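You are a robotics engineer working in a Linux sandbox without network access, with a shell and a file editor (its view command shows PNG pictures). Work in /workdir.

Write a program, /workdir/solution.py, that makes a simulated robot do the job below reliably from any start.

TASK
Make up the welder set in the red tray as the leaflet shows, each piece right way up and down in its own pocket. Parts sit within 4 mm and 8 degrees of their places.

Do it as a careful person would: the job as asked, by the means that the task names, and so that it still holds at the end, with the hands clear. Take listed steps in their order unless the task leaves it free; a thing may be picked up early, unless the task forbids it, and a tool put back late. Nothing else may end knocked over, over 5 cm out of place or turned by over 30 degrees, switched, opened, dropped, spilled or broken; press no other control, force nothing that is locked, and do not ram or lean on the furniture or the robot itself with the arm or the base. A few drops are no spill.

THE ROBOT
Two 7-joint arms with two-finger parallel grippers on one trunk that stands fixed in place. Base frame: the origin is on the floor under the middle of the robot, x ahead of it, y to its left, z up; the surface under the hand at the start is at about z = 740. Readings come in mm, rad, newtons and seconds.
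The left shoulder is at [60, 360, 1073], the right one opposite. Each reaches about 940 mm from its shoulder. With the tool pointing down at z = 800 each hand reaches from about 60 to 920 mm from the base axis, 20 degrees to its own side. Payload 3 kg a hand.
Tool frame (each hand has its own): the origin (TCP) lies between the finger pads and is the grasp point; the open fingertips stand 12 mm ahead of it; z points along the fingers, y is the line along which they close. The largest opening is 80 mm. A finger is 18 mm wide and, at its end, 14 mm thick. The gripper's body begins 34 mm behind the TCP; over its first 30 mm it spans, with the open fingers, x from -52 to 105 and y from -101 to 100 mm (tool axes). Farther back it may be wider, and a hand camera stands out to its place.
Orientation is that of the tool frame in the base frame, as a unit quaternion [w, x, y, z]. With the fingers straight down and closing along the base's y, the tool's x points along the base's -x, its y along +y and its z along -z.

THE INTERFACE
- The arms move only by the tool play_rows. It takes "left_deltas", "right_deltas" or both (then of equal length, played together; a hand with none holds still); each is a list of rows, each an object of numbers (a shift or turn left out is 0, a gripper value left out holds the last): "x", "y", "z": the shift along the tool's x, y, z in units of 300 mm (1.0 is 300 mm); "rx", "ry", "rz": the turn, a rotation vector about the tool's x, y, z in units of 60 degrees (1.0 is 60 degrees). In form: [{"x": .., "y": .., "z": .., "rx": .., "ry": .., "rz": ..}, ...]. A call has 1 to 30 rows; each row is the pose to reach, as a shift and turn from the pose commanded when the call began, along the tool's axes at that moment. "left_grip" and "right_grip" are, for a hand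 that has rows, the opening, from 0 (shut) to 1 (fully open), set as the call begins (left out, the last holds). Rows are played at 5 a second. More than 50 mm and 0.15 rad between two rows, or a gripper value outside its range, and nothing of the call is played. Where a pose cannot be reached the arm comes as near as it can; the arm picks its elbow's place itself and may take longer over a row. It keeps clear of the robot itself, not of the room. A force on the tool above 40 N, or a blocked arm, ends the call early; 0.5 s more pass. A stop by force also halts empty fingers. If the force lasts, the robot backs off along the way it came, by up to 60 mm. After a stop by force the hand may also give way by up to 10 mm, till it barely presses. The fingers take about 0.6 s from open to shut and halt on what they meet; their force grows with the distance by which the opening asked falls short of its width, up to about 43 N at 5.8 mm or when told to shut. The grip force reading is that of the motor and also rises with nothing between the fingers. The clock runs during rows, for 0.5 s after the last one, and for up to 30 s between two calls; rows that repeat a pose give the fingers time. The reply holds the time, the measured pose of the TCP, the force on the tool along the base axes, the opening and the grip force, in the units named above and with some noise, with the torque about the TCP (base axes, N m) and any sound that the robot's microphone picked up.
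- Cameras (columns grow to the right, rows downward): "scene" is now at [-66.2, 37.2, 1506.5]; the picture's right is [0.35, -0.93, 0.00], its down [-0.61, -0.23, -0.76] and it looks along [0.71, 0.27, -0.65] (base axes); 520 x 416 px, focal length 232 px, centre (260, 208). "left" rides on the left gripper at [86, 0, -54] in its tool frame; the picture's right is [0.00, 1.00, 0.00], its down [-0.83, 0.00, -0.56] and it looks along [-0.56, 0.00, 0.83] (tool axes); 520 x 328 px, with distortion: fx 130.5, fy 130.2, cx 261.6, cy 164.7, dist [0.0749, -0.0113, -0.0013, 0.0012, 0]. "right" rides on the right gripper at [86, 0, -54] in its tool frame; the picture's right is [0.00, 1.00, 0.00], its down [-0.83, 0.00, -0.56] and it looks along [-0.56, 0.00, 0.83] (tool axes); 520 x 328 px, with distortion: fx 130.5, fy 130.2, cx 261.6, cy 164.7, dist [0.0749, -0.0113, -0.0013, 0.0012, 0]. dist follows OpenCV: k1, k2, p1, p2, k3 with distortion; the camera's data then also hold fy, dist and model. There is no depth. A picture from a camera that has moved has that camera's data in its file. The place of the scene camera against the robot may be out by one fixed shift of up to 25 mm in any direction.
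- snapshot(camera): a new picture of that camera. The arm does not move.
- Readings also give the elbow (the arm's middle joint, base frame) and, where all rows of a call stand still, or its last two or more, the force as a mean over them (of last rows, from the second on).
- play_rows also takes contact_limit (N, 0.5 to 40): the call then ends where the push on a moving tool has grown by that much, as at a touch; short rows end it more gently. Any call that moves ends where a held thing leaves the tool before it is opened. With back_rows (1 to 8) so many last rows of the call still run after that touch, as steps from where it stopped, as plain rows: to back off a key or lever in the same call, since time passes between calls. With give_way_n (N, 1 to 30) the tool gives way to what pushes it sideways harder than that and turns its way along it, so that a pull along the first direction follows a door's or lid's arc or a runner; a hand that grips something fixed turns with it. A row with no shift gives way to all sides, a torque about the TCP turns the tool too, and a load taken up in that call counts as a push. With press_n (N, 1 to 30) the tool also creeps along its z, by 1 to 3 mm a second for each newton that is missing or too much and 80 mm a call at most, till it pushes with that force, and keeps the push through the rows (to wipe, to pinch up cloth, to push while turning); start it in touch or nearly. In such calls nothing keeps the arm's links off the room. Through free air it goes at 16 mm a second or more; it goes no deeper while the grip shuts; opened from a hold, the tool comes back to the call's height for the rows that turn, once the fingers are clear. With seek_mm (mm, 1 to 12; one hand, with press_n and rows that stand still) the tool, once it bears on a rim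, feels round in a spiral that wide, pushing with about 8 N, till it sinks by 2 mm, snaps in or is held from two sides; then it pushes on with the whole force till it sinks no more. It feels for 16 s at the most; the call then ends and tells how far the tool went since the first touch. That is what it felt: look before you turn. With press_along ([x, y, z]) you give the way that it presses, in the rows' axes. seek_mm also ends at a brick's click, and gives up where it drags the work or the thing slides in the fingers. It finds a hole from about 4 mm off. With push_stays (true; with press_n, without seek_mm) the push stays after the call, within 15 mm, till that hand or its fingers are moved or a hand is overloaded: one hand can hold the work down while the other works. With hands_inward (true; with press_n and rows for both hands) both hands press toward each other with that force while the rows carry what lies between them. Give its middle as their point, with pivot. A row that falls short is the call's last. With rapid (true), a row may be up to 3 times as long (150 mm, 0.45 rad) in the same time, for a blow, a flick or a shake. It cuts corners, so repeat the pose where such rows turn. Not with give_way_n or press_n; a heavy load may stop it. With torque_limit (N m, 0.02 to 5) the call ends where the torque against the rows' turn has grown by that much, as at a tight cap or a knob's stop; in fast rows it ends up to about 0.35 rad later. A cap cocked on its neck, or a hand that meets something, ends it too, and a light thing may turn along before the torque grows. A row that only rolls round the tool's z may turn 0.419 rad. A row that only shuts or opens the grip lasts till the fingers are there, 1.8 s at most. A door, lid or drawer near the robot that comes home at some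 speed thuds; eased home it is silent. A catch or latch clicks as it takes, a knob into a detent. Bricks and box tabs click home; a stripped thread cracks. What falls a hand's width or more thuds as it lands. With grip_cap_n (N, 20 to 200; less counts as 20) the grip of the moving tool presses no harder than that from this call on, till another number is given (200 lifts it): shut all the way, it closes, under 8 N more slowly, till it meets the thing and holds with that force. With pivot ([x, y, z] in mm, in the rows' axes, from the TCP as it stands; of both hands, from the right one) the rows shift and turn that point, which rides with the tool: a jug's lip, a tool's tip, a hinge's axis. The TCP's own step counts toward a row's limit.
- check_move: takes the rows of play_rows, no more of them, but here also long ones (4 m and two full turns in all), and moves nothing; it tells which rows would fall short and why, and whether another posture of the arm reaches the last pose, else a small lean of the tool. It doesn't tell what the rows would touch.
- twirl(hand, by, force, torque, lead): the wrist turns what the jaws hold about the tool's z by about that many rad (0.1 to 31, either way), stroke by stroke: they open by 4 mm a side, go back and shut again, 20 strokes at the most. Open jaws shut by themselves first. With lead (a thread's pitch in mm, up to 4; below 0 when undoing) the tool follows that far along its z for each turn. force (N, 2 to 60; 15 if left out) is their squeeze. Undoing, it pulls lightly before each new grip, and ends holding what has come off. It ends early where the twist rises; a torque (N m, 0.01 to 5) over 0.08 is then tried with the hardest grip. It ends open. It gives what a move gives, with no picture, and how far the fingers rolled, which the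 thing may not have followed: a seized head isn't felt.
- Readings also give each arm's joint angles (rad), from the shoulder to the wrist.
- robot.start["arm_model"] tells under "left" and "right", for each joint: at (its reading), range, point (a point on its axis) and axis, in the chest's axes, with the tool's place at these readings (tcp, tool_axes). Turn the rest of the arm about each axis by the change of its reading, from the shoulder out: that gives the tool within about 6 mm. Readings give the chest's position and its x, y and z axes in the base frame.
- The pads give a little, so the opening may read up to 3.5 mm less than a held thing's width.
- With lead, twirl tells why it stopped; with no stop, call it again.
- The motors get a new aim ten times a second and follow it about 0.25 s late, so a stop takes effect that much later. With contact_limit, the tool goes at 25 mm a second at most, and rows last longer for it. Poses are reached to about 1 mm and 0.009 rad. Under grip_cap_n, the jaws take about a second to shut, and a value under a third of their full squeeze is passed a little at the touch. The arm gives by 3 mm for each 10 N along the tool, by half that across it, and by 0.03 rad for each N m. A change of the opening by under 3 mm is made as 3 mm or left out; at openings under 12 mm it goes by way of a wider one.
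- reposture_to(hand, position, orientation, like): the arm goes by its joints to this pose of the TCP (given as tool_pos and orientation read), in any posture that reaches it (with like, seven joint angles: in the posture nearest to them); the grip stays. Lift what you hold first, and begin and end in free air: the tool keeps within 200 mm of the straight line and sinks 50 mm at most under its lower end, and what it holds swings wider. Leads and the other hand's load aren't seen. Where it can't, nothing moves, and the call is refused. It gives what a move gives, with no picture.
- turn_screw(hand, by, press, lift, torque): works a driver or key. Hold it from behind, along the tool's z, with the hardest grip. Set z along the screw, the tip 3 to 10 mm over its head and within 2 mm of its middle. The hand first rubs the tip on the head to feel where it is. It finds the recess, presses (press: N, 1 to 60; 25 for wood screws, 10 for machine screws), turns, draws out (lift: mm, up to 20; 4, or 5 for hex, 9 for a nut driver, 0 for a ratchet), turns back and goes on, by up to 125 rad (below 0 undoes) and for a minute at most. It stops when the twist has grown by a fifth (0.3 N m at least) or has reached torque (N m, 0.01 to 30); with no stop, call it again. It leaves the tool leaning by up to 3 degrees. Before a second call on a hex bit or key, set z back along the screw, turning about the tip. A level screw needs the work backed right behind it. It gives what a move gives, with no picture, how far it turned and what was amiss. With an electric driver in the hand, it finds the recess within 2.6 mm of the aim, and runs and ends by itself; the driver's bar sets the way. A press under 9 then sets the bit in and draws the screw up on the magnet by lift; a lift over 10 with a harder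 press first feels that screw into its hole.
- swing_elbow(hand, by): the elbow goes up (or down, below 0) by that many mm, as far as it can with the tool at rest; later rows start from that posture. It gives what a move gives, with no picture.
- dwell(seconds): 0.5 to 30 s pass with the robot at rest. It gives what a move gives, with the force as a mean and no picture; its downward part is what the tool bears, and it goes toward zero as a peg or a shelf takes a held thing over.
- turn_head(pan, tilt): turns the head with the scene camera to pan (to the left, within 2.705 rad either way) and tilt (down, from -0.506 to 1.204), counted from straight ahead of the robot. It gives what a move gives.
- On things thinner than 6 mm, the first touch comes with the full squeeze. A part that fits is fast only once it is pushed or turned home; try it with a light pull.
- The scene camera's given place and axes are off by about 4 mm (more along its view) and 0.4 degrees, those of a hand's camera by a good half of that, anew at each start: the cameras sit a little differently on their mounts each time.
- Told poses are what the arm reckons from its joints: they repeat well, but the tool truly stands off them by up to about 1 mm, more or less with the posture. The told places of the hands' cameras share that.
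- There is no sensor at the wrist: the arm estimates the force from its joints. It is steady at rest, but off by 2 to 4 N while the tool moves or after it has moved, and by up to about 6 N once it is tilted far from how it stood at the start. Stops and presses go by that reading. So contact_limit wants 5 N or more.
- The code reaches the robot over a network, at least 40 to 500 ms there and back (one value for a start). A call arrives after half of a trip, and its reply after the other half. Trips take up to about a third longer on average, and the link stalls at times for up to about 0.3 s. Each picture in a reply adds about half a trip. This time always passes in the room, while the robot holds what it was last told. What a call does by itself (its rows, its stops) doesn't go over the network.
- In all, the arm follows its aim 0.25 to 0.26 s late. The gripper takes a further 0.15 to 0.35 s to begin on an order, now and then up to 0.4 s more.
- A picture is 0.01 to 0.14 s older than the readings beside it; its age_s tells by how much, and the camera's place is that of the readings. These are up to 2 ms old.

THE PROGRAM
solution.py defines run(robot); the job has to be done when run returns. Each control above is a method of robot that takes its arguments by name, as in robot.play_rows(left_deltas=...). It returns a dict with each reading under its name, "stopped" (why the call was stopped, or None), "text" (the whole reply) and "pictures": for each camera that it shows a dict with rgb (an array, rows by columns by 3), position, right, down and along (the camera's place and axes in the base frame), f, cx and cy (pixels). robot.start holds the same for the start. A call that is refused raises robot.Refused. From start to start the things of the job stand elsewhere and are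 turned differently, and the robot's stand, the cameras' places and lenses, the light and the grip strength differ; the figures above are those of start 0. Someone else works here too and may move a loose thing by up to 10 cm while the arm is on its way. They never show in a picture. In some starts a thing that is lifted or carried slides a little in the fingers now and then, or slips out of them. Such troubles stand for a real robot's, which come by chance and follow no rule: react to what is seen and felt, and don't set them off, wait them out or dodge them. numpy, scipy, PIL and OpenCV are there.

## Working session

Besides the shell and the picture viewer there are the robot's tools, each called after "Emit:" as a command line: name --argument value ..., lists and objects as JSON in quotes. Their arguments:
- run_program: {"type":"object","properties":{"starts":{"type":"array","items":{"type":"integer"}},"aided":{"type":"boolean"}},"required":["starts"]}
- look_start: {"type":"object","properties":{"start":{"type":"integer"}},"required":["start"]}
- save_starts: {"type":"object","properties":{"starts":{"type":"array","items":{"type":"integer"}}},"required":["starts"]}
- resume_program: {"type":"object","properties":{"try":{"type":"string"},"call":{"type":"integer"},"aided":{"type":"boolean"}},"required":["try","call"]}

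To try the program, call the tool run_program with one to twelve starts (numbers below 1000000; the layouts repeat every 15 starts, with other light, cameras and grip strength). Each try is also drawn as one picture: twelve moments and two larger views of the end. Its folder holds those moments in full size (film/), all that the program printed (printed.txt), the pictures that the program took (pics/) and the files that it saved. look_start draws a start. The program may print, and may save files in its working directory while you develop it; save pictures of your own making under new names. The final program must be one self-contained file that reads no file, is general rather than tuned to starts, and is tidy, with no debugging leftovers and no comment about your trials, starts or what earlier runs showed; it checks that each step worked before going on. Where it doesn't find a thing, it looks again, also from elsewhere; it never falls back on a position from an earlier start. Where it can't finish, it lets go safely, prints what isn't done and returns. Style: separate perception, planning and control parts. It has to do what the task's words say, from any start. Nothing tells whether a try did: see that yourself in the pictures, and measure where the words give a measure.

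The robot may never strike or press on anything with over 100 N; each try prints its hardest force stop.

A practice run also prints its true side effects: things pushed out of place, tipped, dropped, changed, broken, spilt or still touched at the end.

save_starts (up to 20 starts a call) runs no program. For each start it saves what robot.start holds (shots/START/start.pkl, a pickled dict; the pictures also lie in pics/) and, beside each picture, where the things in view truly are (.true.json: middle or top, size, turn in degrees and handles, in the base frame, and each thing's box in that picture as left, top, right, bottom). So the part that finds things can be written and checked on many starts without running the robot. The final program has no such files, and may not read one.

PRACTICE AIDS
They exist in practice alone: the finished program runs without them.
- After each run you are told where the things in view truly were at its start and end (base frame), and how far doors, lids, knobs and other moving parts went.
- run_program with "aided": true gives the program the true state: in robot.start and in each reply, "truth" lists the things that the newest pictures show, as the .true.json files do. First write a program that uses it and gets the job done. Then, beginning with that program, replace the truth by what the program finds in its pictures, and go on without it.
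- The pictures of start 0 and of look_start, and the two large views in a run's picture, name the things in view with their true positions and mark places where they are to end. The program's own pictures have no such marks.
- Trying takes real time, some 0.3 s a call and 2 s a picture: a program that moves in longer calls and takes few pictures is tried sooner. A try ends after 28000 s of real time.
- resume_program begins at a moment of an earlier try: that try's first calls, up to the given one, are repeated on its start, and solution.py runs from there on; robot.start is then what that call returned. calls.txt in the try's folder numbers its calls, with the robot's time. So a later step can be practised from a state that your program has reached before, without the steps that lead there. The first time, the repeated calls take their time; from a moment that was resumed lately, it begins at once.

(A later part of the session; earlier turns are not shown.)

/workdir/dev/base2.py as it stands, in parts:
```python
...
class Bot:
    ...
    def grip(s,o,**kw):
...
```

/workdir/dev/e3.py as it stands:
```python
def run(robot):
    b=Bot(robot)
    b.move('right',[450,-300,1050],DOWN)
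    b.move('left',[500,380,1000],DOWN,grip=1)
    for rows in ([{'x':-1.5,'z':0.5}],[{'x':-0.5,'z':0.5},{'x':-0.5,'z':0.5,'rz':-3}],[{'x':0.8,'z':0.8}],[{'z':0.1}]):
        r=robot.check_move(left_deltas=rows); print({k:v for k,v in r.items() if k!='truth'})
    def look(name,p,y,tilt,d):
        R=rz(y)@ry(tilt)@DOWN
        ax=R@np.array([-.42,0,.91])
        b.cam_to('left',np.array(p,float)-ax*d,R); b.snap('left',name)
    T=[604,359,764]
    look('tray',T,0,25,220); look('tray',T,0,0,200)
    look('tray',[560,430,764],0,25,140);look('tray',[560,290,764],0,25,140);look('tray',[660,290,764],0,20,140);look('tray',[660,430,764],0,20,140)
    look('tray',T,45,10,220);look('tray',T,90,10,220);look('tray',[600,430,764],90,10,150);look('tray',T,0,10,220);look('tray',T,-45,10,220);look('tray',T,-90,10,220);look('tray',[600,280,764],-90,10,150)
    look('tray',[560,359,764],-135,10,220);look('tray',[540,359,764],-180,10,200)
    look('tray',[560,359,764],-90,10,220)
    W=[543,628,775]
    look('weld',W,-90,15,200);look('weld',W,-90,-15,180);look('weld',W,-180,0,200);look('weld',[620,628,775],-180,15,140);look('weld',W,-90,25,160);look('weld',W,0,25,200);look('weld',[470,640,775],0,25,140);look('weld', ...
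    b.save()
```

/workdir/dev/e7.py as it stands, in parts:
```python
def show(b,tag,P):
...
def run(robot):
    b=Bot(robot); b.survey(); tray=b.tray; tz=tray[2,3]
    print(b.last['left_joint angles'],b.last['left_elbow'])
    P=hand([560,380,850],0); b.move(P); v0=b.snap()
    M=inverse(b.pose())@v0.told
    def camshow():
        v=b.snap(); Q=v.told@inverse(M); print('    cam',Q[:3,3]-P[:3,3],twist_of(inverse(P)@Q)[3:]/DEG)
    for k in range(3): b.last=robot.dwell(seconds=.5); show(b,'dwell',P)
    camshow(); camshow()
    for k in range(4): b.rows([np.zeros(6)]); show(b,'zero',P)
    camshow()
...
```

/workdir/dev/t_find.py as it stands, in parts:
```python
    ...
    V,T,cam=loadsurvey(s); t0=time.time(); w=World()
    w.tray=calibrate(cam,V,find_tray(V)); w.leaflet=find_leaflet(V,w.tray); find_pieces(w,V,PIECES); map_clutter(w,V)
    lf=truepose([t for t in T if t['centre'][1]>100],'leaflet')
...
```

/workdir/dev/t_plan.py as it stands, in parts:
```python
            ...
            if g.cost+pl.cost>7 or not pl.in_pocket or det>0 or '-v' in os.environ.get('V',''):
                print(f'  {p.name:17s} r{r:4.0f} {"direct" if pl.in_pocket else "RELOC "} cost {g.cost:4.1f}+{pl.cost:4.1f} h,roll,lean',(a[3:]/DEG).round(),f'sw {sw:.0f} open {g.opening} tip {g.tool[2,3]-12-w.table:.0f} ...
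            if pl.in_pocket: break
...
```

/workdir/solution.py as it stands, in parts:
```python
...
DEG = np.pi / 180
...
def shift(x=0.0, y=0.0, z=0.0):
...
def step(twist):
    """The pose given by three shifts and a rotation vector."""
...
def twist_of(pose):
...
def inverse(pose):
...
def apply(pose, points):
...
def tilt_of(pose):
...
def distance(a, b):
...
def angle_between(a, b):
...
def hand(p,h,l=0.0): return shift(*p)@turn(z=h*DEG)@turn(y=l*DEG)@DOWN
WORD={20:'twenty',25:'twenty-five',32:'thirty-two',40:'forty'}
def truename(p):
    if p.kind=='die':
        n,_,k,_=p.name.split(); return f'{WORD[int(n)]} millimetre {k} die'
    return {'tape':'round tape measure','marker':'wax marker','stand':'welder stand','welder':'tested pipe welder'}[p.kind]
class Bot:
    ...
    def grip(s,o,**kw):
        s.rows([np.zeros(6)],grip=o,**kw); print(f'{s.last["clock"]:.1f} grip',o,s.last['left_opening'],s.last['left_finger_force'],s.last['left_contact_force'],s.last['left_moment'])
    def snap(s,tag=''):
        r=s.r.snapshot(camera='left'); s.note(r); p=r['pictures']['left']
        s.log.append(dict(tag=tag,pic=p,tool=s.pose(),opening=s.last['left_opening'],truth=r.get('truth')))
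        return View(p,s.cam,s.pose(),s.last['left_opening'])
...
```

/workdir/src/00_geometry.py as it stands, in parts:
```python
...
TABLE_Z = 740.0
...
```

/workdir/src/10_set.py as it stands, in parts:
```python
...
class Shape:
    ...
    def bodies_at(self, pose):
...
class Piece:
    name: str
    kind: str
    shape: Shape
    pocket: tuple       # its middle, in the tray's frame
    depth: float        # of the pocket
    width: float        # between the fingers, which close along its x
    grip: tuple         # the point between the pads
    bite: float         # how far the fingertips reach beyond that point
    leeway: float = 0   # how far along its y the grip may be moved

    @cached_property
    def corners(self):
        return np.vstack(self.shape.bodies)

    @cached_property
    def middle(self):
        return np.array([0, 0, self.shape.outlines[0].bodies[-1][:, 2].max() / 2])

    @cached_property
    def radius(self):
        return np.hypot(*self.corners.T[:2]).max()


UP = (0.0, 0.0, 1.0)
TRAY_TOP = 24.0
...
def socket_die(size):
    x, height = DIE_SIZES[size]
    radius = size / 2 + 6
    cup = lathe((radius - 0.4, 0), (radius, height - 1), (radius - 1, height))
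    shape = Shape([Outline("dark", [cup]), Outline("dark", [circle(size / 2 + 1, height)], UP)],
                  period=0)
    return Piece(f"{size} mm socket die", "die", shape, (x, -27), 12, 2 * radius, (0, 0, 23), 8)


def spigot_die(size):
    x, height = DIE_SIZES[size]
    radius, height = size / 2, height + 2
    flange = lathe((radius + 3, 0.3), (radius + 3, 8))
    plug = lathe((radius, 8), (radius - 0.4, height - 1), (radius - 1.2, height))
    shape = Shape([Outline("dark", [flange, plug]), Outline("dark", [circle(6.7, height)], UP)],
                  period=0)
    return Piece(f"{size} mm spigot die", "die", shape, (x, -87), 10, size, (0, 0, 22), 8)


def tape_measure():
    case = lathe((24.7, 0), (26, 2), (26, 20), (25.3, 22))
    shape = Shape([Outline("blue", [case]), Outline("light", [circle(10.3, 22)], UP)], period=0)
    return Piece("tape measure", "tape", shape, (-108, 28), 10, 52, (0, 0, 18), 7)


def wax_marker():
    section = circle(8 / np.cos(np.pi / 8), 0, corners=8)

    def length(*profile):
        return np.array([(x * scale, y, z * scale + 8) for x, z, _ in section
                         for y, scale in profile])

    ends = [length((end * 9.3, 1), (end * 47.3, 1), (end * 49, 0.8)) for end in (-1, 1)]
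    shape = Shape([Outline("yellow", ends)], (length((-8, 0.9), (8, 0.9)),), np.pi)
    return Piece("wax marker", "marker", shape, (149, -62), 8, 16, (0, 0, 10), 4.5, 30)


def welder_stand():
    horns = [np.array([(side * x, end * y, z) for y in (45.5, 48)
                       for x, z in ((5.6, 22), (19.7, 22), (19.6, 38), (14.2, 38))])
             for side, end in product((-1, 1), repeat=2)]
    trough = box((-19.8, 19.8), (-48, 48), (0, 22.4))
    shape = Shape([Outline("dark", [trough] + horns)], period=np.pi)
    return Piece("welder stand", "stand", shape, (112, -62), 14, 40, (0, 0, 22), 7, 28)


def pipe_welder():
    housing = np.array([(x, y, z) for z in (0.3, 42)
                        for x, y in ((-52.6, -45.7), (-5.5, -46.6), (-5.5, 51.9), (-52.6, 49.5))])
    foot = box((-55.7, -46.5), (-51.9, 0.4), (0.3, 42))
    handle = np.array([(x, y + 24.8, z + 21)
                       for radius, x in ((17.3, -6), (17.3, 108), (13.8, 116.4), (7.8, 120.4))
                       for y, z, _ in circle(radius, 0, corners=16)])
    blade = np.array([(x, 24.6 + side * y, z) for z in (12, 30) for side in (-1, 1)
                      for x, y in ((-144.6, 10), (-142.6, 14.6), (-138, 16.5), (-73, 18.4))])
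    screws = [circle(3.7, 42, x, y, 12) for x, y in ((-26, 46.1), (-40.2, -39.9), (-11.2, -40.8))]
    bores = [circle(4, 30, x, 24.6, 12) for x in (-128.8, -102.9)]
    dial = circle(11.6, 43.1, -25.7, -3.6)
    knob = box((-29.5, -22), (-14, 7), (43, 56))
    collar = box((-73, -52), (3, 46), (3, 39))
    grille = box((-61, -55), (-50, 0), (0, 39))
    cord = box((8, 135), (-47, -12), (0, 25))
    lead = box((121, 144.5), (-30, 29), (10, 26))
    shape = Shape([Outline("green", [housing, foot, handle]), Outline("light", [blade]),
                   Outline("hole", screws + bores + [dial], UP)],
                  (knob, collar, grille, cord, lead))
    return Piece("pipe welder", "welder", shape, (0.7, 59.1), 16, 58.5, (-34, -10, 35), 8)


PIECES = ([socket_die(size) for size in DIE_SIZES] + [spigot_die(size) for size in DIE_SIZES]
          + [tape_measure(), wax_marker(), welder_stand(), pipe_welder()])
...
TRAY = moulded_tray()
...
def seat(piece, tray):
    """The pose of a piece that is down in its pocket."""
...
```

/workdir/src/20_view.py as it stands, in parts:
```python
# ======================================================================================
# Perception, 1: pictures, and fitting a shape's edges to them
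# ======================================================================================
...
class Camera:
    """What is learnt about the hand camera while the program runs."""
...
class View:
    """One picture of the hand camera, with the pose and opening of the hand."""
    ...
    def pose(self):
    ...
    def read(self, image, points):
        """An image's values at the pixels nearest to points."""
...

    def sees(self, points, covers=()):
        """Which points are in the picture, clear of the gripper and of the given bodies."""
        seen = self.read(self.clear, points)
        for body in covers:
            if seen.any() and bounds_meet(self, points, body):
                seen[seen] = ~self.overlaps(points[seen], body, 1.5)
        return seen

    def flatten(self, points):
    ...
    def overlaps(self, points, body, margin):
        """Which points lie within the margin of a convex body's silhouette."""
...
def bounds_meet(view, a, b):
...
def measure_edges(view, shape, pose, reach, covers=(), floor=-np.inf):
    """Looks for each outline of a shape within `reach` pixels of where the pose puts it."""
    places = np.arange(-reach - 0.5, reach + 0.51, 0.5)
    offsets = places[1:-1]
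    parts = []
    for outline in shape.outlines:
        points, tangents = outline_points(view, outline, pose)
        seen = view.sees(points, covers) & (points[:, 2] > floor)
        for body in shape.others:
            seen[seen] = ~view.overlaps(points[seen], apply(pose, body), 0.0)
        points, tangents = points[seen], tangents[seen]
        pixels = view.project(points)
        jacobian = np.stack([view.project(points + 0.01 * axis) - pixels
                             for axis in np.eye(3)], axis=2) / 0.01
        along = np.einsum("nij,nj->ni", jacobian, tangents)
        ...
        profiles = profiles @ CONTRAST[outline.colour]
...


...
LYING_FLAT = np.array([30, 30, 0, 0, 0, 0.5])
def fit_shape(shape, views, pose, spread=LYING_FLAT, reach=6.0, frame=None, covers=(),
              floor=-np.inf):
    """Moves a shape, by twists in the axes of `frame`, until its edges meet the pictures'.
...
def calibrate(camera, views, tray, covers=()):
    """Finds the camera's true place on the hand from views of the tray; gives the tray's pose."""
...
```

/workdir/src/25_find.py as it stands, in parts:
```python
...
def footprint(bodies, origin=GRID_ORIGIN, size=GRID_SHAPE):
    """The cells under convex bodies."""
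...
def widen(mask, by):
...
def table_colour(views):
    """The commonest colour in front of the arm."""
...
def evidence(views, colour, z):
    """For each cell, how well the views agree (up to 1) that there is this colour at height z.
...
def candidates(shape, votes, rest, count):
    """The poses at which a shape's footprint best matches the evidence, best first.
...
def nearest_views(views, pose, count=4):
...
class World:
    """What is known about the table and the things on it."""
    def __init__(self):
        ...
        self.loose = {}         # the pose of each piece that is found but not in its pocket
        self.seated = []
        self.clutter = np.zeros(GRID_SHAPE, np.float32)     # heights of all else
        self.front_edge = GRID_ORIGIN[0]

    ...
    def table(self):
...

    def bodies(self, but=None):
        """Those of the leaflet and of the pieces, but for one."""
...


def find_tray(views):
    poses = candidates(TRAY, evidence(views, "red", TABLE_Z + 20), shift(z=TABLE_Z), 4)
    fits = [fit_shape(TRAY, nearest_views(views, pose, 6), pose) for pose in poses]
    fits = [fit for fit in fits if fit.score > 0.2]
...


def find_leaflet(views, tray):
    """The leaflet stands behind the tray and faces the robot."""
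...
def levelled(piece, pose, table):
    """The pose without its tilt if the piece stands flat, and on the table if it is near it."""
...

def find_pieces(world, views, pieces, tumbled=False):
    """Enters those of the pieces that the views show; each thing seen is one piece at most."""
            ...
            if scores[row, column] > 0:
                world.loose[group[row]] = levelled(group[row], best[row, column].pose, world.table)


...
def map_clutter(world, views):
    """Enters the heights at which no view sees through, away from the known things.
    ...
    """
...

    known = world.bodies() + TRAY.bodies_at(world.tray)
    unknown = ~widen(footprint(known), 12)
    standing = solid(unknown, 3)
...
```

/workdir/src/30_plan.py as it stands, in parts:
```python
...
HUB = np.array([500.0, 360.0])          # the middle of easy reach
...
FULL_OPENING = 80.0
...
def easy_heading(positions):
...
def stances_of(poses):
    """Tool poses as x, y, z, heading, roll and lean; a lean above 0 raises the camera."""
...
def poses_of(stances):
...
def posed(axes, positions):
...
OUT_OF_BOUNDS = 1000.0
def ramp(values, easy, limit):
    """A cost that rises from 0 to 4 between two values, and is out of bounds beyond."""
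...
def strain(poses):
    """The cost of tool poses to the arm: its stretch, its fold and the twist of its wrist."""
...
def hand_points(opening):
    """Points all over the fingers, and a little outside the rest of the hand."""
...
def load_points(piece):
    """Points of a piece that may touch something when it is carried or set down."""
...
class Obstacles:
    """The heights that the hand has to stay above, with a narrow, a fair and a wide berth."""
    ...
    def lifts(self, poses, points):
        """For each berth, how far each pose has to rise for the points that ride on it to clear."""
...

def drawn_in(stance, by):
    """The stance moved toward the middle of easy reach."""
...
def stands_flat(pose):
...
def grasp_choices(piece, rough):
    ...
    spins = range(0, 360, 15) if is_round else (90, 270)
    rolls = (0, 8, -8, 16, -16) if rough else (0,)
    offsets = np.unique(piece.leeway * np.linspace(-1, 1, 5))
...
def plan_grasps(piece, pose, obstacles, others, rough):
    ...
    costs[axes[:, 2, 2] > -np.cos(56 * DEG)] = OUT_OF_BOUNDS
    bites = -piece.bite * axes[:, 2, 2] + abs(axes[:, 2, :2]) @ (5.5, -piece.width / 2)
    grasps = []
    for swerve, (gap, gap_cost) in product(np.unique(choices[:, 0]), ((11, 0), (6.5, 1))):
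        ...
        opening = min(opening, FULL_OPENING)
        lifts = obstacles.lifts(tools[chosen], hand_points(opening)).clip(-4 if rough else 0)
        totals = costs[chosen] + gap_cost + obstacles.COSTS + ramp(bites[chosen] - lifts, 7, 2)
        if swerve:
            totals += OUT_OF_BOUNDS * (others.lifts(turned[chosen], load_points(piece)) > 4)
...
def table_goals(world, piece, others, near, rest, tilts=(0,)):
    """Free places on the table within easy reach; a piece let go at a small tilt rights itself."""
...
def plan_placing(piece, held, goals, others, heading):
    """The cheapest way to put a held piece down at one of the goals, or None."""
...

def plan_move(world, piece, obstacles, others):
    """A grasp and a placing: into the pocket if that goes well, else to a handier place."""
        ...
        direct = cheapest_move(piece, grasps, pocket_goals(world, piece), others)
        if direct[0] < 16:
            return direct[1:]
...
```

```bash
cd /workdir; python3 - <<'EOF'
s=open('src/10_set.py').read()
s=s.replace('''    bite: float         # how far the fingertips reach beyond that point
''','''    bite: float         # how far the fingertips reach beyond that point
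    top: float          # height of the faces that the pads hold
''')
s=s.replace("2 * radius, (0, 0, 23), 8)","2 * radius, (0, 0, 23), 8,\n                 height)")
s=s.replace("size, (0, 0, 22), 8)","size, (0, 0, 22), 8, height)")
s=s.replace("(0, 0, 18), 7)","(0, 0, 18), 7, 21)")
s=s.replace("(0, 0, 10), 4.5, 30)","(0, 0, 10), 4.5, 11.3, 30)")
s=s.replace("(0, 0, 22), 7, 28)","(0, 0, 22), 7, 22, 28)")
s=s.replace("(-34, -10, 35), 8)","(-34, -13, 35), 8, 42)")
open('src/10_set.py','w').write(s)
s=open('src/25_find.py').read()
s=s.replace("unknown = ~widen(footprint(known), 12)","unknown = ~widen(footprint(known), 15)")
open('src/25_find.py','w').write(s)
s=open('src/30_plan.py').read()
i=s.index('def drawn_in'); j=s.index('# ====',i)
s=s[:i]+'''DETOURS = [np.r_[x, y, 0, 0, 0, 0] for x, y in
           ((0, 0), (-60, 0), (-130, 0), (-220, 0), (-50, 50), (-50, -50), (-110, 110), (-110, -110))]


def plan_route(obstacles, start, goal, points, clearance):
    """Stances from one tool pose to another: straight up, across, and straight down."""
    first, last = stances_of(np.array([start, goal]))
    routes = []
    for out, back in product(DETOURS, repeat=2):
        corners = np.array([first, first + out, last + back, last])
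        path = np.vstack([np.linspace(a, b, int(max(abs(b - a) / (9, 9, 40, 0.06, 0.06, 0.06))) + 2)
                          for a, b in zip(corners, corners[1:])])
        levels = np.max(path[:, 2] + obstacles.lifts(poses_of(path), points), axis=1) + clearance
        detour = np.linalg.norm(out) + np.linalg.norm(back)
        for level, berth_cost in zip(levels, obstacles.COSTS[:, 0]):
            floor = np.r_[-np.inf, -np.inf, level, -np.inf, -np.inf, -np.inf]
            effort = strain(poses_of(np.maximum(path[::3], floor))).max()
            cost = 2 * berth_cost + level / 10 + detour / 50 + effort / 20
            routes.append((cost, [*np.maximum(corners, floor), last]))
    return min(routes, key=lambda route: route[0])[1]


def plan_outlook(obstacles, spot, twist, height):
    """A tool pose for a picture of a spot, with the wrist turned so far from its middle."""
    spots = np.linspace(spot[:2], HUB, 20)
    poses = poses_of([(*place, TABLE_Z + height, easy_heading(place) + twist, 0, 0)
                      for place in spots])
    blocked = obstacles.lifts(poses, hand_points(FULL_OPENING))[-1] > -25
    offsets = np.linalg.norm(spots - spot[:2], axis=1)
    return poses[np.argmin(blocked * OUT_OF_BOUNDS + strain(poses) + offsets / 15)]


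'''+s[j:]
s=s.replace("rolls = (0, 8, -8, 16, -16) if rough else (0,)","rolls = (0, 8, -8, 16, -16, 23, -23) if rough else (0,)")
s=s.replace("""    bites = -piece.bite * axes[:, 2, 2] + abs(axes[:, 2, :2]) @ (5.5, -piece.width / 2)
""","""    spare = piece.top - piece.grip[2] if pose[2, 2] > 0.9 else 0
    bites = spare - piece.bite * axes[:, 2, 2] + abs(axes[:, 2, :2]) @ (5.5, -piece.width / 2)
    good_bite = min(spare + piece.bite, 14)
""")
s=s.replace(".clip(-4 if rough else 0)",".clip(-6 if rough else 0)")
s=s.replace("""        totals = costs[chosen] + gap_cost + obstacles.COSTS + ramp(bites[chosen] - lifts, 7, 2)
""","""        totals = (costs[chosen] + gap_cost + obstacles.COSTS + lifts.clip(0) / 4
                  + ramp(bites[chosen] - lifts, good_bite, 3))
""")
s=s.replace("if direct[0] < 16:","if direct[0] < 13:")
open('src/30_plan.py','w').write(s)
EOF
export OMP_NUM_THREADS=1; (python3 dev/t_find.py 0 1 2 3 4 5 6 7 > /tmp/a.txt 2>&1 &  python3 dev/t_find.py 8 9 10 11 12 13 14 > /tmp/b.txt 2>&1; wait); grep -c None /tmp/a.txt /tmp/b.txt
(python3 dev/t_plan.py 0 1 2 3 4 5 6 7 >/tmp/a.txt 2>&1 & python3 dev/t_plan.py 8 9 10 11 12 13 14 > /tmp/b.txt 2>&1; wait); cat /tmp/a.txt /tmp/b.txt | cut -c1-175 | sed 's/h,roll,lean//; s/  */ /g'
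```

```text
/tmp/a.txt:0
/tmp/b.txt:0
start 0
 25 mm spigot die r 803 direct cost 3.7+ 1.8 [-155. 0. 20.] sw 0 open 47 tip 17 -> [520. 448.] [-134. -0. 20.] drop 0.0 carry 64 detour 60 0.5s
 wax marker r 846 direct cost 9.5+ 4.2 [ 4. -0. -15.] sw 0 open 38 tip 8 -> [517. 219.] [ 1. 0. -15.] drop 3.5 carry 71 detour 0 1.7s
 pipe welder r 750 direct cost 2.4+ 0.9 [89. 0. 0.] sw 0 open 80 tip 27 -> [655. 404.] [1. 0. 0.] drop 2.5 carry 69 detour 130 0.7s
 time 9
start 1
 40 mm spigot die r 856 direct cost 7.5+ 4.0 [-159. 0. 45.] sw 0 open 62 tip 13 -> [540. 328.] [-148. 0. 45.] drop 1.9 carry 40 detour 0 1.4s
 time 10
start 2
 wax marker r 837 RELOC cost 6.2+ 5.8 [-93. 0. 25.] sw 0 open 38 tip 4 -> [390. 942.] [-90. 0. 25.] drop 0.0 carry 54 detour 0 2.1s
 time 12
start 3
 time 6
start 4
 20 mm socket die r 792 direct cost 1.9+ 1.0 [-150. -0. 10.] sw 0 open 54 tip 15 -> [600. 494.] [-130. -0. 10.] drop 0.0 carry 40 detour 60 0.5s
 time 7
start 5
 25 mm spigot die r 824 direct cost 4.7+ 1.8 [-154. 0. 20.] sw 0 open 47 tip 14 -> [523. 431.] [-144. -0. 20.] drop 0.3 carry 64 detour 60 0.5s
 time 7
start 6
 welder stand r 850 RELOC cost 16.4+ 6.2 [-94. 7. 30.] sw -30 open 79 tip 11 -> [539. 838.] [-92. 7. 30.] drop 0.0 carry 16 detour 0 1.2s
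 welder stand r 679 direct cost 0.0+ 4.7 [-90. -0. -0.] sw 0 open 62 tip 15 -> [400. 470.] [-109. 0. 0.] drop 8.5 carry 55 detour 60 0.8s
 time 10
start 7
 40 mm socket die r 858 RELOC cost 25.4+ 6.1 [ 60. -22. -21.] sw 0 open 74 tip 22 -> [688. 91.] [ 26. -22. -21.] drop 0.0 carry 26 detour 0 0.6s
 time 8
start 8
 wax marker r 884 RELOC cost 16.1+ 8.8 [-12. -0. -30.] sw -15 open 44 tip 7 -> [447. 819.] [-15. -0. -30.] drop 0.0 carry 25 detour 71 1.0s
 time 11
start 9
 40 mm spigot die r 538 direct cost 0.0+ 0.3 [-139. -0. -0.] sw 0 open 62 tip 14 -> [512. 363.] [-152. 0. -0.] drop 0.0 carry 40 detour 60 0.5s
 wax marker r 843 RELOC cost 5.4+ 6.4 [-141. 0. 25.] sw 0 open 38 tip 4 -> [449. 807.] [-105. 0. 25.] drop 0.0 carry 54 detour 0 2.7s
 time 12
start 10
 40 mm socket die r 864 direct cost 6.7+ 3.5 [-187. 0. 35.] sw 0 open 74 tip 14 -> [597. 295.] [-138. 0. 35.] drop 2.5 carry 40 detour 0 0.6s
 welder stand r 816 RELOC cost 6.4+ 3.7 [-2. -0. -5.] sw -15 open 69 tip 9 -> [572. 780.] [-0. 0. -5.] drop 0.0 carry 16 detour 0 1.3s
 time 8
start 11
 wax marker r 849 RELOC cost 9.9+ 8.0 [-116. -0. 35.] sw -30 open 51 tip 6 -> [389. 746.] [-105. -0. 35.] drop 0.0 carry 53 detour 0 2.6s
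 time 11
start 12
 20 mm socket die r 800 direct cost 2.6+ 1.0 [-154. 0. 10.] sw 0 open 54 tip 15 -> [600. 500.] [-138. -0. 10.] drop 0.0 carry 52 detour 60 0.7s
 wax marker r 838 RELOC cost 13.9+ 5.9 [-102. 0. 30.] sw -45 open 64 tip 5 -> [509. 806.] [-105. 0. 30.] drop 0.0 carry 31 detour 71 1.3s
 welder stand r 794 direct cost 4.8+ 5.6 [-3. -0. -5.] sw 0 open 62 tip 15 -> [551. 257.] [-3. 0. -5.] drop 9.3 carry 72 detour 0 0.9s
 time 9
start 13
 time 9
start 14
 welder stand r 876 RELOC cost 14.5+ 6.6 [-164. 0. 30.] sw 15 open 69 tip 17 -> [536. 824.] [-105. 0. 30.] drop 0.0 carry 28 detour 0 1.0s
 pipe welder r 745 direct cost 3.4+ 1.0 [-93. -0. -0.] sw 0 open 80 tip 27 -> [624. 422.] [-0. -0. 0.] drop 2.5 carry 63 detour 71 0.6s
 time 8
```

```bash
cd /workdir; sed -i 's/(-34, -13, 35), 8, 42)/(-34, -13, 37.5), 8, 42)/' src/10_set.py
python3 - <<'EOF'
s=open('src/20_view.py').read()
s=s.replace('''    def sees(self, points, covers=()):
        """Which points are in the picture, clear of the gripper and of the given bodies."""
        seen = self.read(self.clear, points)
        for body in covers:
            if seen.any() and bounds_meet(self, points, body):
                seen[seen] = ~self.overlaps(points[seen], body, 1.5)
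        return seen
''','''    def sees(self, points, covers=(), backdrops=True):
        """Which points are in the picture, clear of the gripper and of the given bodies.

        Bodies behind the points count too, unless `backdrops` is false.
        """
        seen = self.read(self.clear, points)
        for body in covers:
            if seen.any() and bounds_meet(self, points, body):
                hidden = self.overlaps(points, body, 1.5)
                seen &= ~(hidden & (backdrops | (self.ranges(points) > self.ranges(body).min())))
        return seen

    def ranges(self, points):
        return np.linalg.norm(points - self.pose[:3, 3], axis=1)
''')
s=s.replace("seen = view.sees(points, covers) & (points[:, 2] > floor)","seen = view.sees(points, covers, outline.facing is None) & (points[:, 2] > floor)")
open('src/20_view.py','w').write(s.rstrip('\n')+'\n\n\n')
s=open('src/25_find.py').read()
s=s.replace('''def find_tray(views):
    poses = candidates(TRAY, evidence(views, "red", TABLE_Z + 20), shift(z=TABLE_Z), 4)
    fits = [fit_shape(TRAY, nearest_views(views, pose, 6), pose) for pose in poses]''','''def find_tray(views, table):
    poses = candidates(TRAY, evidence(views, "red", table + 20), shift(z=table), 4)
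    fits = [fit_shape(TRAY, nearest_views(views, pose, 6), pose) for pose in poses]''')
s=s.replace('''                world.loose[group[row]] = levelled(group[row], best[row, column].pose, world.table)
''','''                world.enter(group[row], levelled(group[row], best[row, column].pose, world.table))
''')
s=s.replace('''        self.seated = []
''','''        self.lost = {}          # where each piece that has gone astray was last
        self.seated = []
''')
s=s.replace('''    def bodies(self, but=None):''','''    def enter(self, piece, pose):
        self.lost.pop(piece, None)
        self.loose[piece] = pose
        self.clutter[widen(footprint(piece.shape.bodies_at(pose)), 15)] = 0

    def lose(self, piece, near):
        self.loose.pop(piece, None)
        self.seated = [other for other in self.seated if other is not piece]
        self.lost[piece] = np.array(near[:3])

    def tick_off(self, piece):
        self.loose.pop(piece, None)
        self.lost.pop(piece, None)
        self.seated.append(piece)

    def bodies(self, but=None):''')
open('src/25_find.py','w').write(s)
s=open('dev/t_find.py').read().replace("find_tray(V)","find_tray(V,740)")
open('dev/t_find.py','w').write(s)
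EOF
cat > src/27_check.py <<'EOF'
# ======================================================================================
# Perception, 3: close looks that check a step
# ======================================================================================

def refit(world, view, piece, pose, reach=8.0):
    """Fits a piece that rests as before, but may have been pushed along."""
    spread = LYING_FLAT * (1, 1, 1, 1, 1, bool(piece.shape.period or tilt_of(pose) > 0.1))
    return fit_shape(piece.shape, [view], pose, spread, reach, shift(*apply(pose, piece.middle)),
                     world.bodies(piece))


def has_gone(view, piece, pose):
    """Whether the view shows bare table where a piece should be."""
    cores = [0.6 * body[::2] + 0.4 * body.mean(axis=0) for body in piece.shape.outlines[0].bodies]
    points = apply(pose, np.vstack(cores))
    points = points[view.sees(points) & (view.ranges(points) < 330)]
    return len(points) > 5 and view.read(view.bare, points).mean() > 0.45


def refit_tray(world, views, covers=()):
    """Follows the tray, which slides a little when it is touched; tells whether it was there."""
    fit = fit_shape(TRAY, views, world.tray, reach=4.0, covers=world.bodies() + list(covers))
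    if fit.score > 0.3:
        world.tray = fit.pose
    return fit.score > 0.3


def is_seated(world, views, piece):
    """Whether the views show a piece level and right down in its pocket."""
    pose = seat(piece, world.tray)
    fits = [fit_shape(piece.shape, views, way, np.array([0.3, 0.3, 8, 0.05, 0.05, 0.003]), 4.0,
                      covers=world.bodies(piece), floor=world.table + TRAY_TOP + 1)
            for way in (pose, shift(z=piece.depth / 2) @ pose)]
    fit = max(fits, key=lambda fit: fit.score)
    errors = apply(fit.pose, piece.corners) - apply(pose, piece.corners)
    return (fit.score > 0.35 and np.linalg.norm(errors.mean(axis=0)) < 3.2
            and errors[:, 2].max() < max(4.5, 0.45 * piece.depth))


EOF
cat > src/40_control.py <<'EOF'
# ======================================================================================
# Control: moving the arm and the gripper
# ======================================================================================

class Setback(Exception):
    """A step did not work, but may when it is tried afresh."""


def measured_pose(reply, hand):
    w, x, y, z = reply[f"{hand}_orientation"]
    return posed(Rotation.from_quat([x, y, z, w]).as_matrix(), np.array(reply[f"{hand}_tool_pos"]))


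def rows_between(start, poses):
    units = np.array([300, 300, 300, 60 * DEG, 60 * DEG, 60 * DEG])
    return [dict(zip(("x", "y", "z", "rx", "ry", "rz"),
                     (twist_of(inverse(start) @ pose) / units).tolist())) for pose in poses]


class Arm:
    """The left arm, with its gripper and camera."""

    READING_NOISE = np.diag([0.4, 0.4, 0.4, 0.005, 0.005, 0.005]) ** 2
    ROW_STEP = np.array([44.0, 0.13])       # mm and rad between rows at full pace

    def __init__(self, robot):
        self.robot, self.reply, self.camera = robot, robot.start, Camera()
        self.aim, self.doubt = self.pose, self.READING_NOISE
        self.hold = None                    # the opening at which the fingers hold something

    @property
    def pose(self):
        return measured_pose(self.reply, "left")

    @property
    def opening(self):
        return self.reply["left_opening"]

    def look(self):
        picture = self.robot.snapshot(camera="left")["pictures"]["left"]
        return View(picture, self.camera, self.pose, self.opening)

    def play(self, poses, opening=None, **options):
        """Plays a row for each pose; tells whether the call was stopped."""
        if opening is not None:
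            options["left_grip"] = min(opening / FULL_OPENING, 1.0)
        self.reply = self.robot.play_rows(left_deltas=rows_between(self.aim, poses), **options)
        self.track(poses[-1])
        stopped = self.reply["stopped"] is not None
        if self.hold is not None:
            if stopped:
                self.reply = self.robot.dwell(seconds=0.5)
            if self.opening < 0.6 * self.hold:
                self.hold = None
                raise Setback("it slipped out of the fingers")
        return stopped

    def track(self, target):
        """Filters the readings into the commanded pose, from which the next rows count."""
        carry = np.eye(6)
        carry[:3, 3:] = np.cross(target[:3, 3] - self.aim[:3, 3], np.eye(3))
        doubt = carry @ self.doubt @ carry.T + self.READING_NOISE / 100
        frame = shift(*target[:3, 3])
        miss = twist_of(inverse(frame) @ self.pose @ inverse(target) @ frame)
        if miss @ np.linalg.solve(doubt + self.READING_NOISE, miss) > 30:
            doubt = doubt + 10 * np.outer(miss, miss)
        gain = doubt @ np.linalg.inv(doubt + self.READING_NOISE)
        self.aim = frame @ step(gain @ miss) @ inverse(frame) @ target
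        self.doubt = doubt - gain @ doubt

    def glide(self, stance, opening=None):
        """Moves smoothly through free air to a stance."""
        start = stances_of(self.aim)
        change = stance - start
        lengths = np.array([np.linalg.norm(change[:3]), abs(change[3]) + np.hypot(*change[4:])])
        rows = 1.5 * max(lengths / self.ROW_STEP) * (1 if self.hold is None else 1.3)
        calls = int(rows / 28) + 1
        shares = np.linspace(0, 1, int(rows / calls) + 3)[1:, None]
        for call in range(calls):
            poses = poses_of(start + change * (call + shares ** 2 * (3 - 2 * shares)) / calls)
            if self.play(poses, opening):
                raise Setback(f"the arm was stopped: {self.reply['stopped']}")
            if distance(self.pose, poses[-1]) > 6 or angle_between(self.pose, poses[-1]) > 0.08:
                raise Setback("the arm fell short")

    def move(self, pose, opening=None):
        self.glide(stances_of(pose), opening)

    def rise(self, by):
        self.move(shift(z=by) @ self.aim)

    def travel(self, route, opening=None):
        for stance in route:
            change = stance - stances_of(self.aim)
            if np.linalg.norm(change[:3]) > 1 or np.linalg.norm(change[3:]) > 0.01:
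                self.glide(stance, opening)
                self.raise_elbow()
        if opening is not None and abs(self.opening - opening) > 2:
            self.grip(opening)

    def raise_elbow(self):
        """The elbow wanders sideways as the wrist turns, which costs reach and room."""
        outward = (self.aim[:3, 3] - 207 * self.aim[:3, 2] - SHOULDER) * (1, 1, 0)
        side = np.cross(outward / np.linalg.norm(outward), UP)
        if abs((self.reply["left_elbow"] - SHOULDER) @ side) > 110:
            self.reply = self.robot.swing_elbow(hand="left", by=300)
            self.aim, self.doubt = self.pose, self.READING_NOISE

    def feel(self, pose, limit, row=5.0):
        """Goes slowly to a pose and stops at a touch; tells how far above it the tool is."""
        start, end = stances_of(np.array([self.aim, pose]))
        rows = min(int(distance(self.aim, pose) / row) + 1, 30)
        self.play(poses_of(np.linspace(start, end, rows + 1)[1:]), contact_limit=limit)
        return self.pose[2, 3] - pose[2, 3]

    def seek(self):
        """Feels round for a hole with what the fingers hold, and presses it in."""
        self.play([self.aim] * 3, press_n=10, seek_mm=4, press_along=(-self.aim[2, :3]).tolist())

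    def grip(self, opening):
        self.hold = None
        self.play([self.aim], opening)

    def park_right_arm(self):
        start = measured_pose(self.reply, "right")
        goal = posed(FINGERS_DOWN, np.array([350.0, -450.0, 1100.0]))
        twist = twist_of(inverse(start) @ goal)
        poses = [start @ step(twist * share) for share in np.linspace(0, 1, 26)[1:]]
        self.reply = self.robot.play_rows(right_deltas=rows_between(start, poses))


EOF
cat > src/50_job.py <<'EOF'
# ======================================================================================
# The job
# ======================================================================================

ATTEMPTS = 10
CARRY_CLEARANCE = 14.0

# Stances of the tool, high above everything, that show the table from all sides.
SURVEY = np.array([(470, 782, 1030, 40, 0, 18), (515, 380, 1010, 0, 0, 10),
                   (470, 18, 1030, -40, 0, 18), (695, 84, 1070, -200, 0, 15),
                   (645, 400, 1060, -180, 0, 10), (660, 725, 1070, -150, 0, 15),
                   (440, 400, 1010, -170, 0, 0)]) * (1, 1, 1, DEG, DEG, DEG)
SEARCH_SPOTS = np.array(list(product((380, 590, 780), (0, 220, 440, 660, 860))))


@dataclass
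class Load:
    piece: Piece
    held: np.ndarray        # its pose in the tool's frame
    view: View              # taken when the fingers had just shut on it

    @property
    def points(self):
        return np.vstack([hand_points(round(self.piece.width)),
                          apply(self.held, load_points(self.piece))])


class Job:
    def __init__(self, robot):
        self.arm, self.world, self.load = Arm(robot), World(), None

    # ---- looking

    def go(self, pose, opening=FULL_OPENING, obstacles=None):
        points = np.vstack([hand_points(opening), hand_points(round(self.arm.opening))])
        obstacles = obstacles or Obstacles(self.world)
        self.arm.travel(plan_route(obstacles, self.arm.aim, pose, points, 20), opening)

    def look_around(self, spot, height=130):
        """Three pictures of a spot from different sides."""
        obstacles = Obstacles(self.world)
        twists = np.array([-115, 0, 115]) * DEG
        heading = stances_of(self.arm.aim)[3] - easy_heading(self.arm.aim[:3, 3])
        views = []
        for twist in twists[::-1] if heading > 0 else twists:
            self.go(plan_outlook(obstacles, spot, twist, height), obstacles=obstacles)
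            views.append(self.arm.look())
        return views

    def survey(self):
        """Finds the tray, the leaflet and the pieces, and learns how the camera sits."""
        arm, world = self.arm, self.world
        arm.park_right_arm()
        arm.rise(max(1040 - arm.aim[2, 3], 0))
        views = []
        for lower in (0, 35):
            for stance in SURVEY:
                arm.travel([stance - (lower, 0, lower / 2, 0, 0, 0)], FULL_OPENING)
                views.append(arm.look())
            arm.camera.table_colour = table_colour(views)
            tray = find_tray(views, TABLE_Z)
            if tray is not None:
                break
        else:
            raise Setback("the tray is nowhere to be seen")
        world.tray = calibrate(arm.camera, views, tray)
        world.leaflet = find_leaflet(views, world.tray)
        map_clutter(world, views)
        views += self.look_around(world.tray[:3, 3], 110)
        world.tray = calibrate(arm.camera, views, world.tray)
        world.lost = {piece: world.tray[:3, 3] for piece in PIECES}
        find_pieces(world, views, PIECES)
        map_clutter(world, views)

    def follow_tray(self, views):
        if not refit_tray(self.world, views):
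            tray = find_tray(views, self.world.table)
            if tray is not None:
                self.world.tray = tray

    def notice_changes(self, views):
        for piece, pose in list(self.world.loose.items()):
            if any(has_gone(view, piece, pose) for view in views):
                self.world.lose(piece, pose[:3, 3])

    def search(self, piece):
        """Looks for a piece where it was last, then ever further from there."""
        world = self.world
        last = world.lost[piece]
        spots = sorted(SEARCH_SPOTS, key=lambda spot: np.linalg.norm(spot - last[:2]))
        for spot in [last] + spots:
            views = self.look_around(spot)
            if np.linalg.norm(spot[:2] - world.tray[:2, 3]) < 230:
                self.follow_tray(views)
                for lost in list(world.lost):
                    if is_seated(world, views, lost):
                        world.tick_off(lost)
            self.notice_changes(views)
            find_pieces(world, views, list(world.lost), tumbled=True)
            if piece not in world.lost:
                return
        raise Setback("it is nowhere to be seen")

    def check_piece(self, piece):
        """Takes a close look at a piece from above; tells how far it is from where it was."""
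        world, view = self.world, self.arm.look()
        pose, known = world.loose[piece], len(world.loose)
        self.notice_changes([view])
        fit = refit(world, view, piece, pose)
        if fit.score < 0.4:
            world.lose(piece, pose[:3, 3])
        if len(world.loose) < known:
            raise Setback("something has been moved")
        world.loose[piece] = fit.pose
        return fit.pose @ inverse(pose)

    # ---- taking

    def take(self, piece):
        """Takes a piece, and tells where it is to be put."""
        arm, world = self.arm, self.world
        obstacles = Obstacles(world)
        grasp, placing = plan_move(world, piece, obstacles, Obstacles(world, piece))
        if grasp is None:
            world.lose(piece, world.loose[piece][:3, 3])
            raise Setback("there is no way to take it")
        top = apply(world.loose[piece], piece.corners)[:, 2].max()
        above = shift(z=top + 20 + FINGERTIP - grasp.tool[2, 3])
        self.go(above @ grasp.tool, grasp.opening, obstacles)
        tool = self.check_piece(piece) @ grasp.tool
        if distance(tool, grasp.tool) > 5 or angle_between(tool, grasp.tool) > 3 * DEG:
            raise Setback("it is not quite where it was")
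        arm.move(above @ tool)
        if arm.feel(tool, 8) > 3:
            world.lose(piece, tool[:3, 3])
            raise Setback("the fingers met something on the way down")
        arm.grip(0)
        fit = refit(world, view := arm.look(), piece, tool @ grasp.held, 4.0)
        slack = 3 if placing.in_pocket else 0.45 * piece.width
        if abs(arm.opening + 1 - piece.width) > slack or (placing.in_pocket and fit.score < 0.25):
            arm.grip(grasp.opening)
            world.lose(piece, tool[:3, 3])
            raise Setback("the fingers did not shut on it as they should")
        held = inverse(arm.pose) @ fit.pose if placing.in_pocket else grasp.held
        arm.hold, self.load = arm.opening, Load(piece, held, view)
        del world.loose[piece]
        return placing

    # ---- putting down

    def carry(self, tool):
        """Carries the load to above a pose of the tool."""
        obstacles = Obstacles(self.world)
        route = plan_route(obstacles, self.arm.aim, tool, self.load.points, CARRY_CLEARANCE)
        self.arm.travel(route[:-1])

    def let_go(self):
        arm, load = self.arm, self.load
        arm.grip(arm.opening + 1 + 2 * RELEASE_GAP)
        self.load = None
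        self.world.lose(load.piece, (arm.pose @ load.held)[:3, 3])
        top = apply(arm.pose @ load.held, load.piece.corners)[:, 2].max()
        arm.rise(top + 20 + FINGERTIP - arm.aim[2, 3])

    def set_down(self, placing):
        """Stands the load on the table."""
        arm, piece = self.arm, self.load.piece
        tool = placing.goal @ inverse(self.load.held)
        self.carry(tool)
        arm.feel(shift(z=-5) @ tool, 6, 3.0)
        self.let_go()
        pose = levelled(piece, placing.goal, self.world.table)
        fit = refit(self.world, arm.look(), piece, pose)
        if stands_flat(pose) and fit.score > 0.5:
            self.world.enter(piece, fit.pose)

    def line_up(self, pocket):
        """Takes a look at the tray and the load; gives the tool's pose for the load in its seat."""
        arm, load = self.arm, self.load
        view = arm.look()
        if not refit_tray(self.world, [view], load.piece.shape.bodies_at(arm.pose @ load.held)):
            raise Setback("the tray is not where it was")
        return self.world.tray @ pocket @ inverse(load.held)

    def insert(self, placing):
        """Puts the load into its pocket."""
        arm, world, piece = self.arm, self.world, self.load.piece
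        pocket = inverse(world.tray) @ placing.goal
        self.carry(shift(z=piece.depth) @ placing.goal @ inverse(self.load.held))
        arm.move(shift(z=piece.depth + 6) @ self.line_up(pocket))
        seated = self.line_up(pocket)
        release = placing.drop if placing.drop > 0.5 else -1.5
        for x, y in ((0, 0), (1.2, 0), (-1.2, 0), (0, 1), (0, -1)):
            tool = seated @ shift(x, y)
            arm.move(shift(z=piece.depth + 3) @ tool)
            arm.feel(shift(z=release) @ tool, 6, 2.5)
            if arm.pose[2, 3] - seated[2, 3] > placing.drop + 2.5 and not piece.leeway:
                arm.seek()
            if arm.pose[2, 3] - seated[2, 3] < placing.drop + 2.5:
                break
            arm.rise(6)
        else:
            raise Setback("it does not go into its pocket")
        self.let_go()
        views = [arm.look()]
        refit_tray(world, views, piece.shape.bodies_at(seat(piece, world.tray)))
        if not is_seated(world, views, piece):
            raise Setback("it does not seem to be down in its pocket")
        world.tick_off(piece)

    def get_clear(self):
        """After a setback: stands a load on the table, and lifts the hand."""
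        arm, world, load = self.arm, self.world, self.load
        if load and arm.hold is None:
            self.load = None
            world.lose(load.piece, (arm.pose @ load.held)[:3, 3])
        elif load:
            obstacles = Obstacles(world)
            goals = table_goals(world, load.piece, obstacles, arm.aim[:3, 3], np.eye(4))
            placing = plan_placing(load.piece, load.held, goals, obstacles, stances_of(arm.aim)[3])
            self.set_down(placing)
        arm.rise(max(world.table + 90 - arm.aim[2, 3], 0))

    # ---- the whole

    def put_in(self, piece):
        world, troubled = self.world, False
        for _ in range(ATTEMPTS):
            try:
                if troubled:
                    self.get_clear()
                troubled = False
                while world.lost:
                    self.search(piece if piece in world.lost else next(iter(world.lost)))
                if piece in world.seated:
                    return
                placing = self.take(piece)
                if placing.in_pocket:
                    return self.insert(placing)
                self.set_down(placing)
            except Setback as setback:
                print(f"{piece.name}: {setback}.")
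                troubled = True
        self.get_clear()

    def inspect(self):
        """Looks the tray over, and takes what is not seated off the list of what is done."""
        world = self.world
        views = self.look_around(world.tray[:3, 3])
        self.follow_tray(views)
        for piece in [piece for piece in world.seated if not is_seated(world, views, piece)]:
            world.lose(piece, seat(piece, world.tray)[:3, 3])

    def do(self):
        self.survey()
        for _ in range(3):
            for piece in PIECES:
                if piece not in self.world.seated:
                    self.put_in(piece)
            self.inspect()
            if len(self.world.seated) == len(PIECES):
                break


def run(robot):
    job = Job(robot)
    try:
        job.do()
    except (Setback, robot.Refused) as trouble:
        print(f"Stopped: {trouble}.")
    missing = [piece.name for piece in PIECES if piece not in job.world.seated]
    print(f"Not done: {', '.join(missing)}." if missing else "The welder set is made up.")
EOF
cat > dev/hook.py <<'EOF'


# ---- development logging (not part of the final build)
import pickle, sys, time, traceback
np.set_printoptions(precision=1, suppress=True, linewidth=200)
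LOG, TRUTH, LINES = [], {}, []
WORD = {20: 'twenty', 25: 'twenty-five', 32: 'thirty-two', 40: 'forty'}
JOB = []
def truename(p):
    if p.kind == 'die':
        n, _, k, _ = p.name.split(); return f'{WORD[int(n)]} millimetre {k} die'
    return {'tape': 'round tape measure', 'marker': 'wax marker', 'stand': 'welder stand', 'welder': 'tested pipe welder'}[p.kind]
def note(*a):
    t = JOB[0].arm.reply.get('clock', 0) if JOB else 0
    LINES.append(f'{t:7.1f} ' + ' '.join(str(x) for x in a))
_print = print
def print(*a):
    note('PRINT', *a); _print(f'{JOB[0].arm.reply["clock"]:.0f}', *a)
def stack():
    f = sys._getframe(2); n = []
    while f:
        if 'self' in f.f_locals and isinstance(f.f_locals['self'], Job): n.append(f.f_code.co_name)
        f = f.f_back
    return '/'.join(n[::-1][1:])
class Spy:
    def __init__(s, r): s.r, s.start, s.Refused = r, r.start, r.Refused
    def __getattr__(s, name):
        def call(**k):
            r = getattr(s.r, name)(**k)
            if name == 'snapshot':
                a = JOB[0].arm; ld = JOB[0].load; w = JOB[0].world
                LOG.append(dict(tag=stack(), pic=r['pictures']['left'], tool=a.pose, opening=a.opening, truth=r.get('truth'), clock=a.reply['clock'], piece=CUR[0],
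                                held=ld.held if ld else None, tray=w.tray, seated=[PIECES.index(p) for p in w.seated], loose={PIECES.index(p): q for p, q in w.loose.items()}))
                for t in r.get('truth', []): TRUTH[t['name']] = t
                t = CUR[0] is not None and [t for t in r.get('truth', []) if t['name'] == truename(PIECES[CUR[0]])]
                note('  look', len(LOG) - 1, stack(), (t[0]['centre'], t[0]['yaw'], t[0]['tilt'], 'in tool', apply(inverse(a.pose), t[0]['centre'])) if t else '')
            elif 'left_tool_pos' in r:
                st = stances_of(measured_pose(r, 'left'))
                note('   ', name, len(k.get('left_deltas', [])), {a: b for a, b in k.items() if 'deltas' not in a}, st[:3], st[3:] / DEG, 'F', r['left_contact_force'], 'o', r['left_opening'], 'elb', np.array(r['left_elbow']).round(), r['stopped'] or '')
            return r
        return call
CUR = [None]
def _wrap(name, show):
    f = globals()[name]
    def g(*a, **k):
        r = f(*a, **k); show(r, *a, **k); return r
    globals()[name] = g
def _fit(r, shape, views, pose, *a, **k):
    who = sys._getframe(2).f_code.co_name
    if who == '<listcomp>': who = sys._getframe(3).f_code.co_name
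    if who in ('refit', 'refit_tray', 'is_seated'):
        d = twist_of(inverse(shift(*pose[:3, 3])) @ r.pose @ inverse(pose) @ shift(*pose[:3, 3]))
        note('      fit', who, [p.name for p in PIECES if p.shape is shape], f'{r.score:.2f}', r.count, d[:3], d[3:] / DEG)
_wrap('fit_shape', _fit)
_wrap('plan_move', lambda r, w, p, *a: r[0] and note('PLAN', p.name, f'{r[0].cost:.1f}+{r[1].cost:.1f}', r[1].in_pocket, stances_of(r[0].tool) / (1, 1, 1, DEG, DEG, DEG), 'drop', round(float(r[1].drop), 1), 'open', r[0].opening))
_wrap('find_pieces', lambda r, w, v, ps, **k: note('FOUND', {p.name: (w.loose[p][:3, 3], round(tilt_of(w.loose[p]) / DEG)) if p in w.loose else None for p in ps}))
_put_in, _init, _run = Job.put_in, Job.__init__, run
def put_in(s, piece):
    CUR[0] = PIECES.index(piece); note('=====', piece.name); return _put_in(s, piece)
def init(s, robot): _init(s, robot); JOB[:] = [s]
Job.put_in, Job.__init__ = put_in, init
def run(robot):
    try:
        _run(Spy(robot))
    except Exception:
        _print(traceback.format_exc()[-900:]); note(traceback.format_exc())
    finally:
        c, w = JOB[0].arm.camera, JOB[0].world
        pickle.dump(dict(log=LOG, corr=c.correction, table=c.table_colour, truth=TRUTH, leaflet=w.leaflet, clutter=w.clutter, front=w.front_edge), open('log.pkl', 'wb'))
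        open('trace.txt', 'w').write('\n'.join(LINES))
EOF
cat > dev/build.sh <<'EOF'
#!/bin/bash
# dev/build.sh [extra files]: solution.py = all of src + extras (dev/hook.py for logging)
cd /workdir; cat src/*.py "$@" > solution.py; python3 -m py_compile solution.py && wc -l solution.py
EOF
chmod +x dev/build.sh; dev/build.sh dev/hook.py; python3 --version
```

```text
1654 solution.py
Python 3.13.15
```

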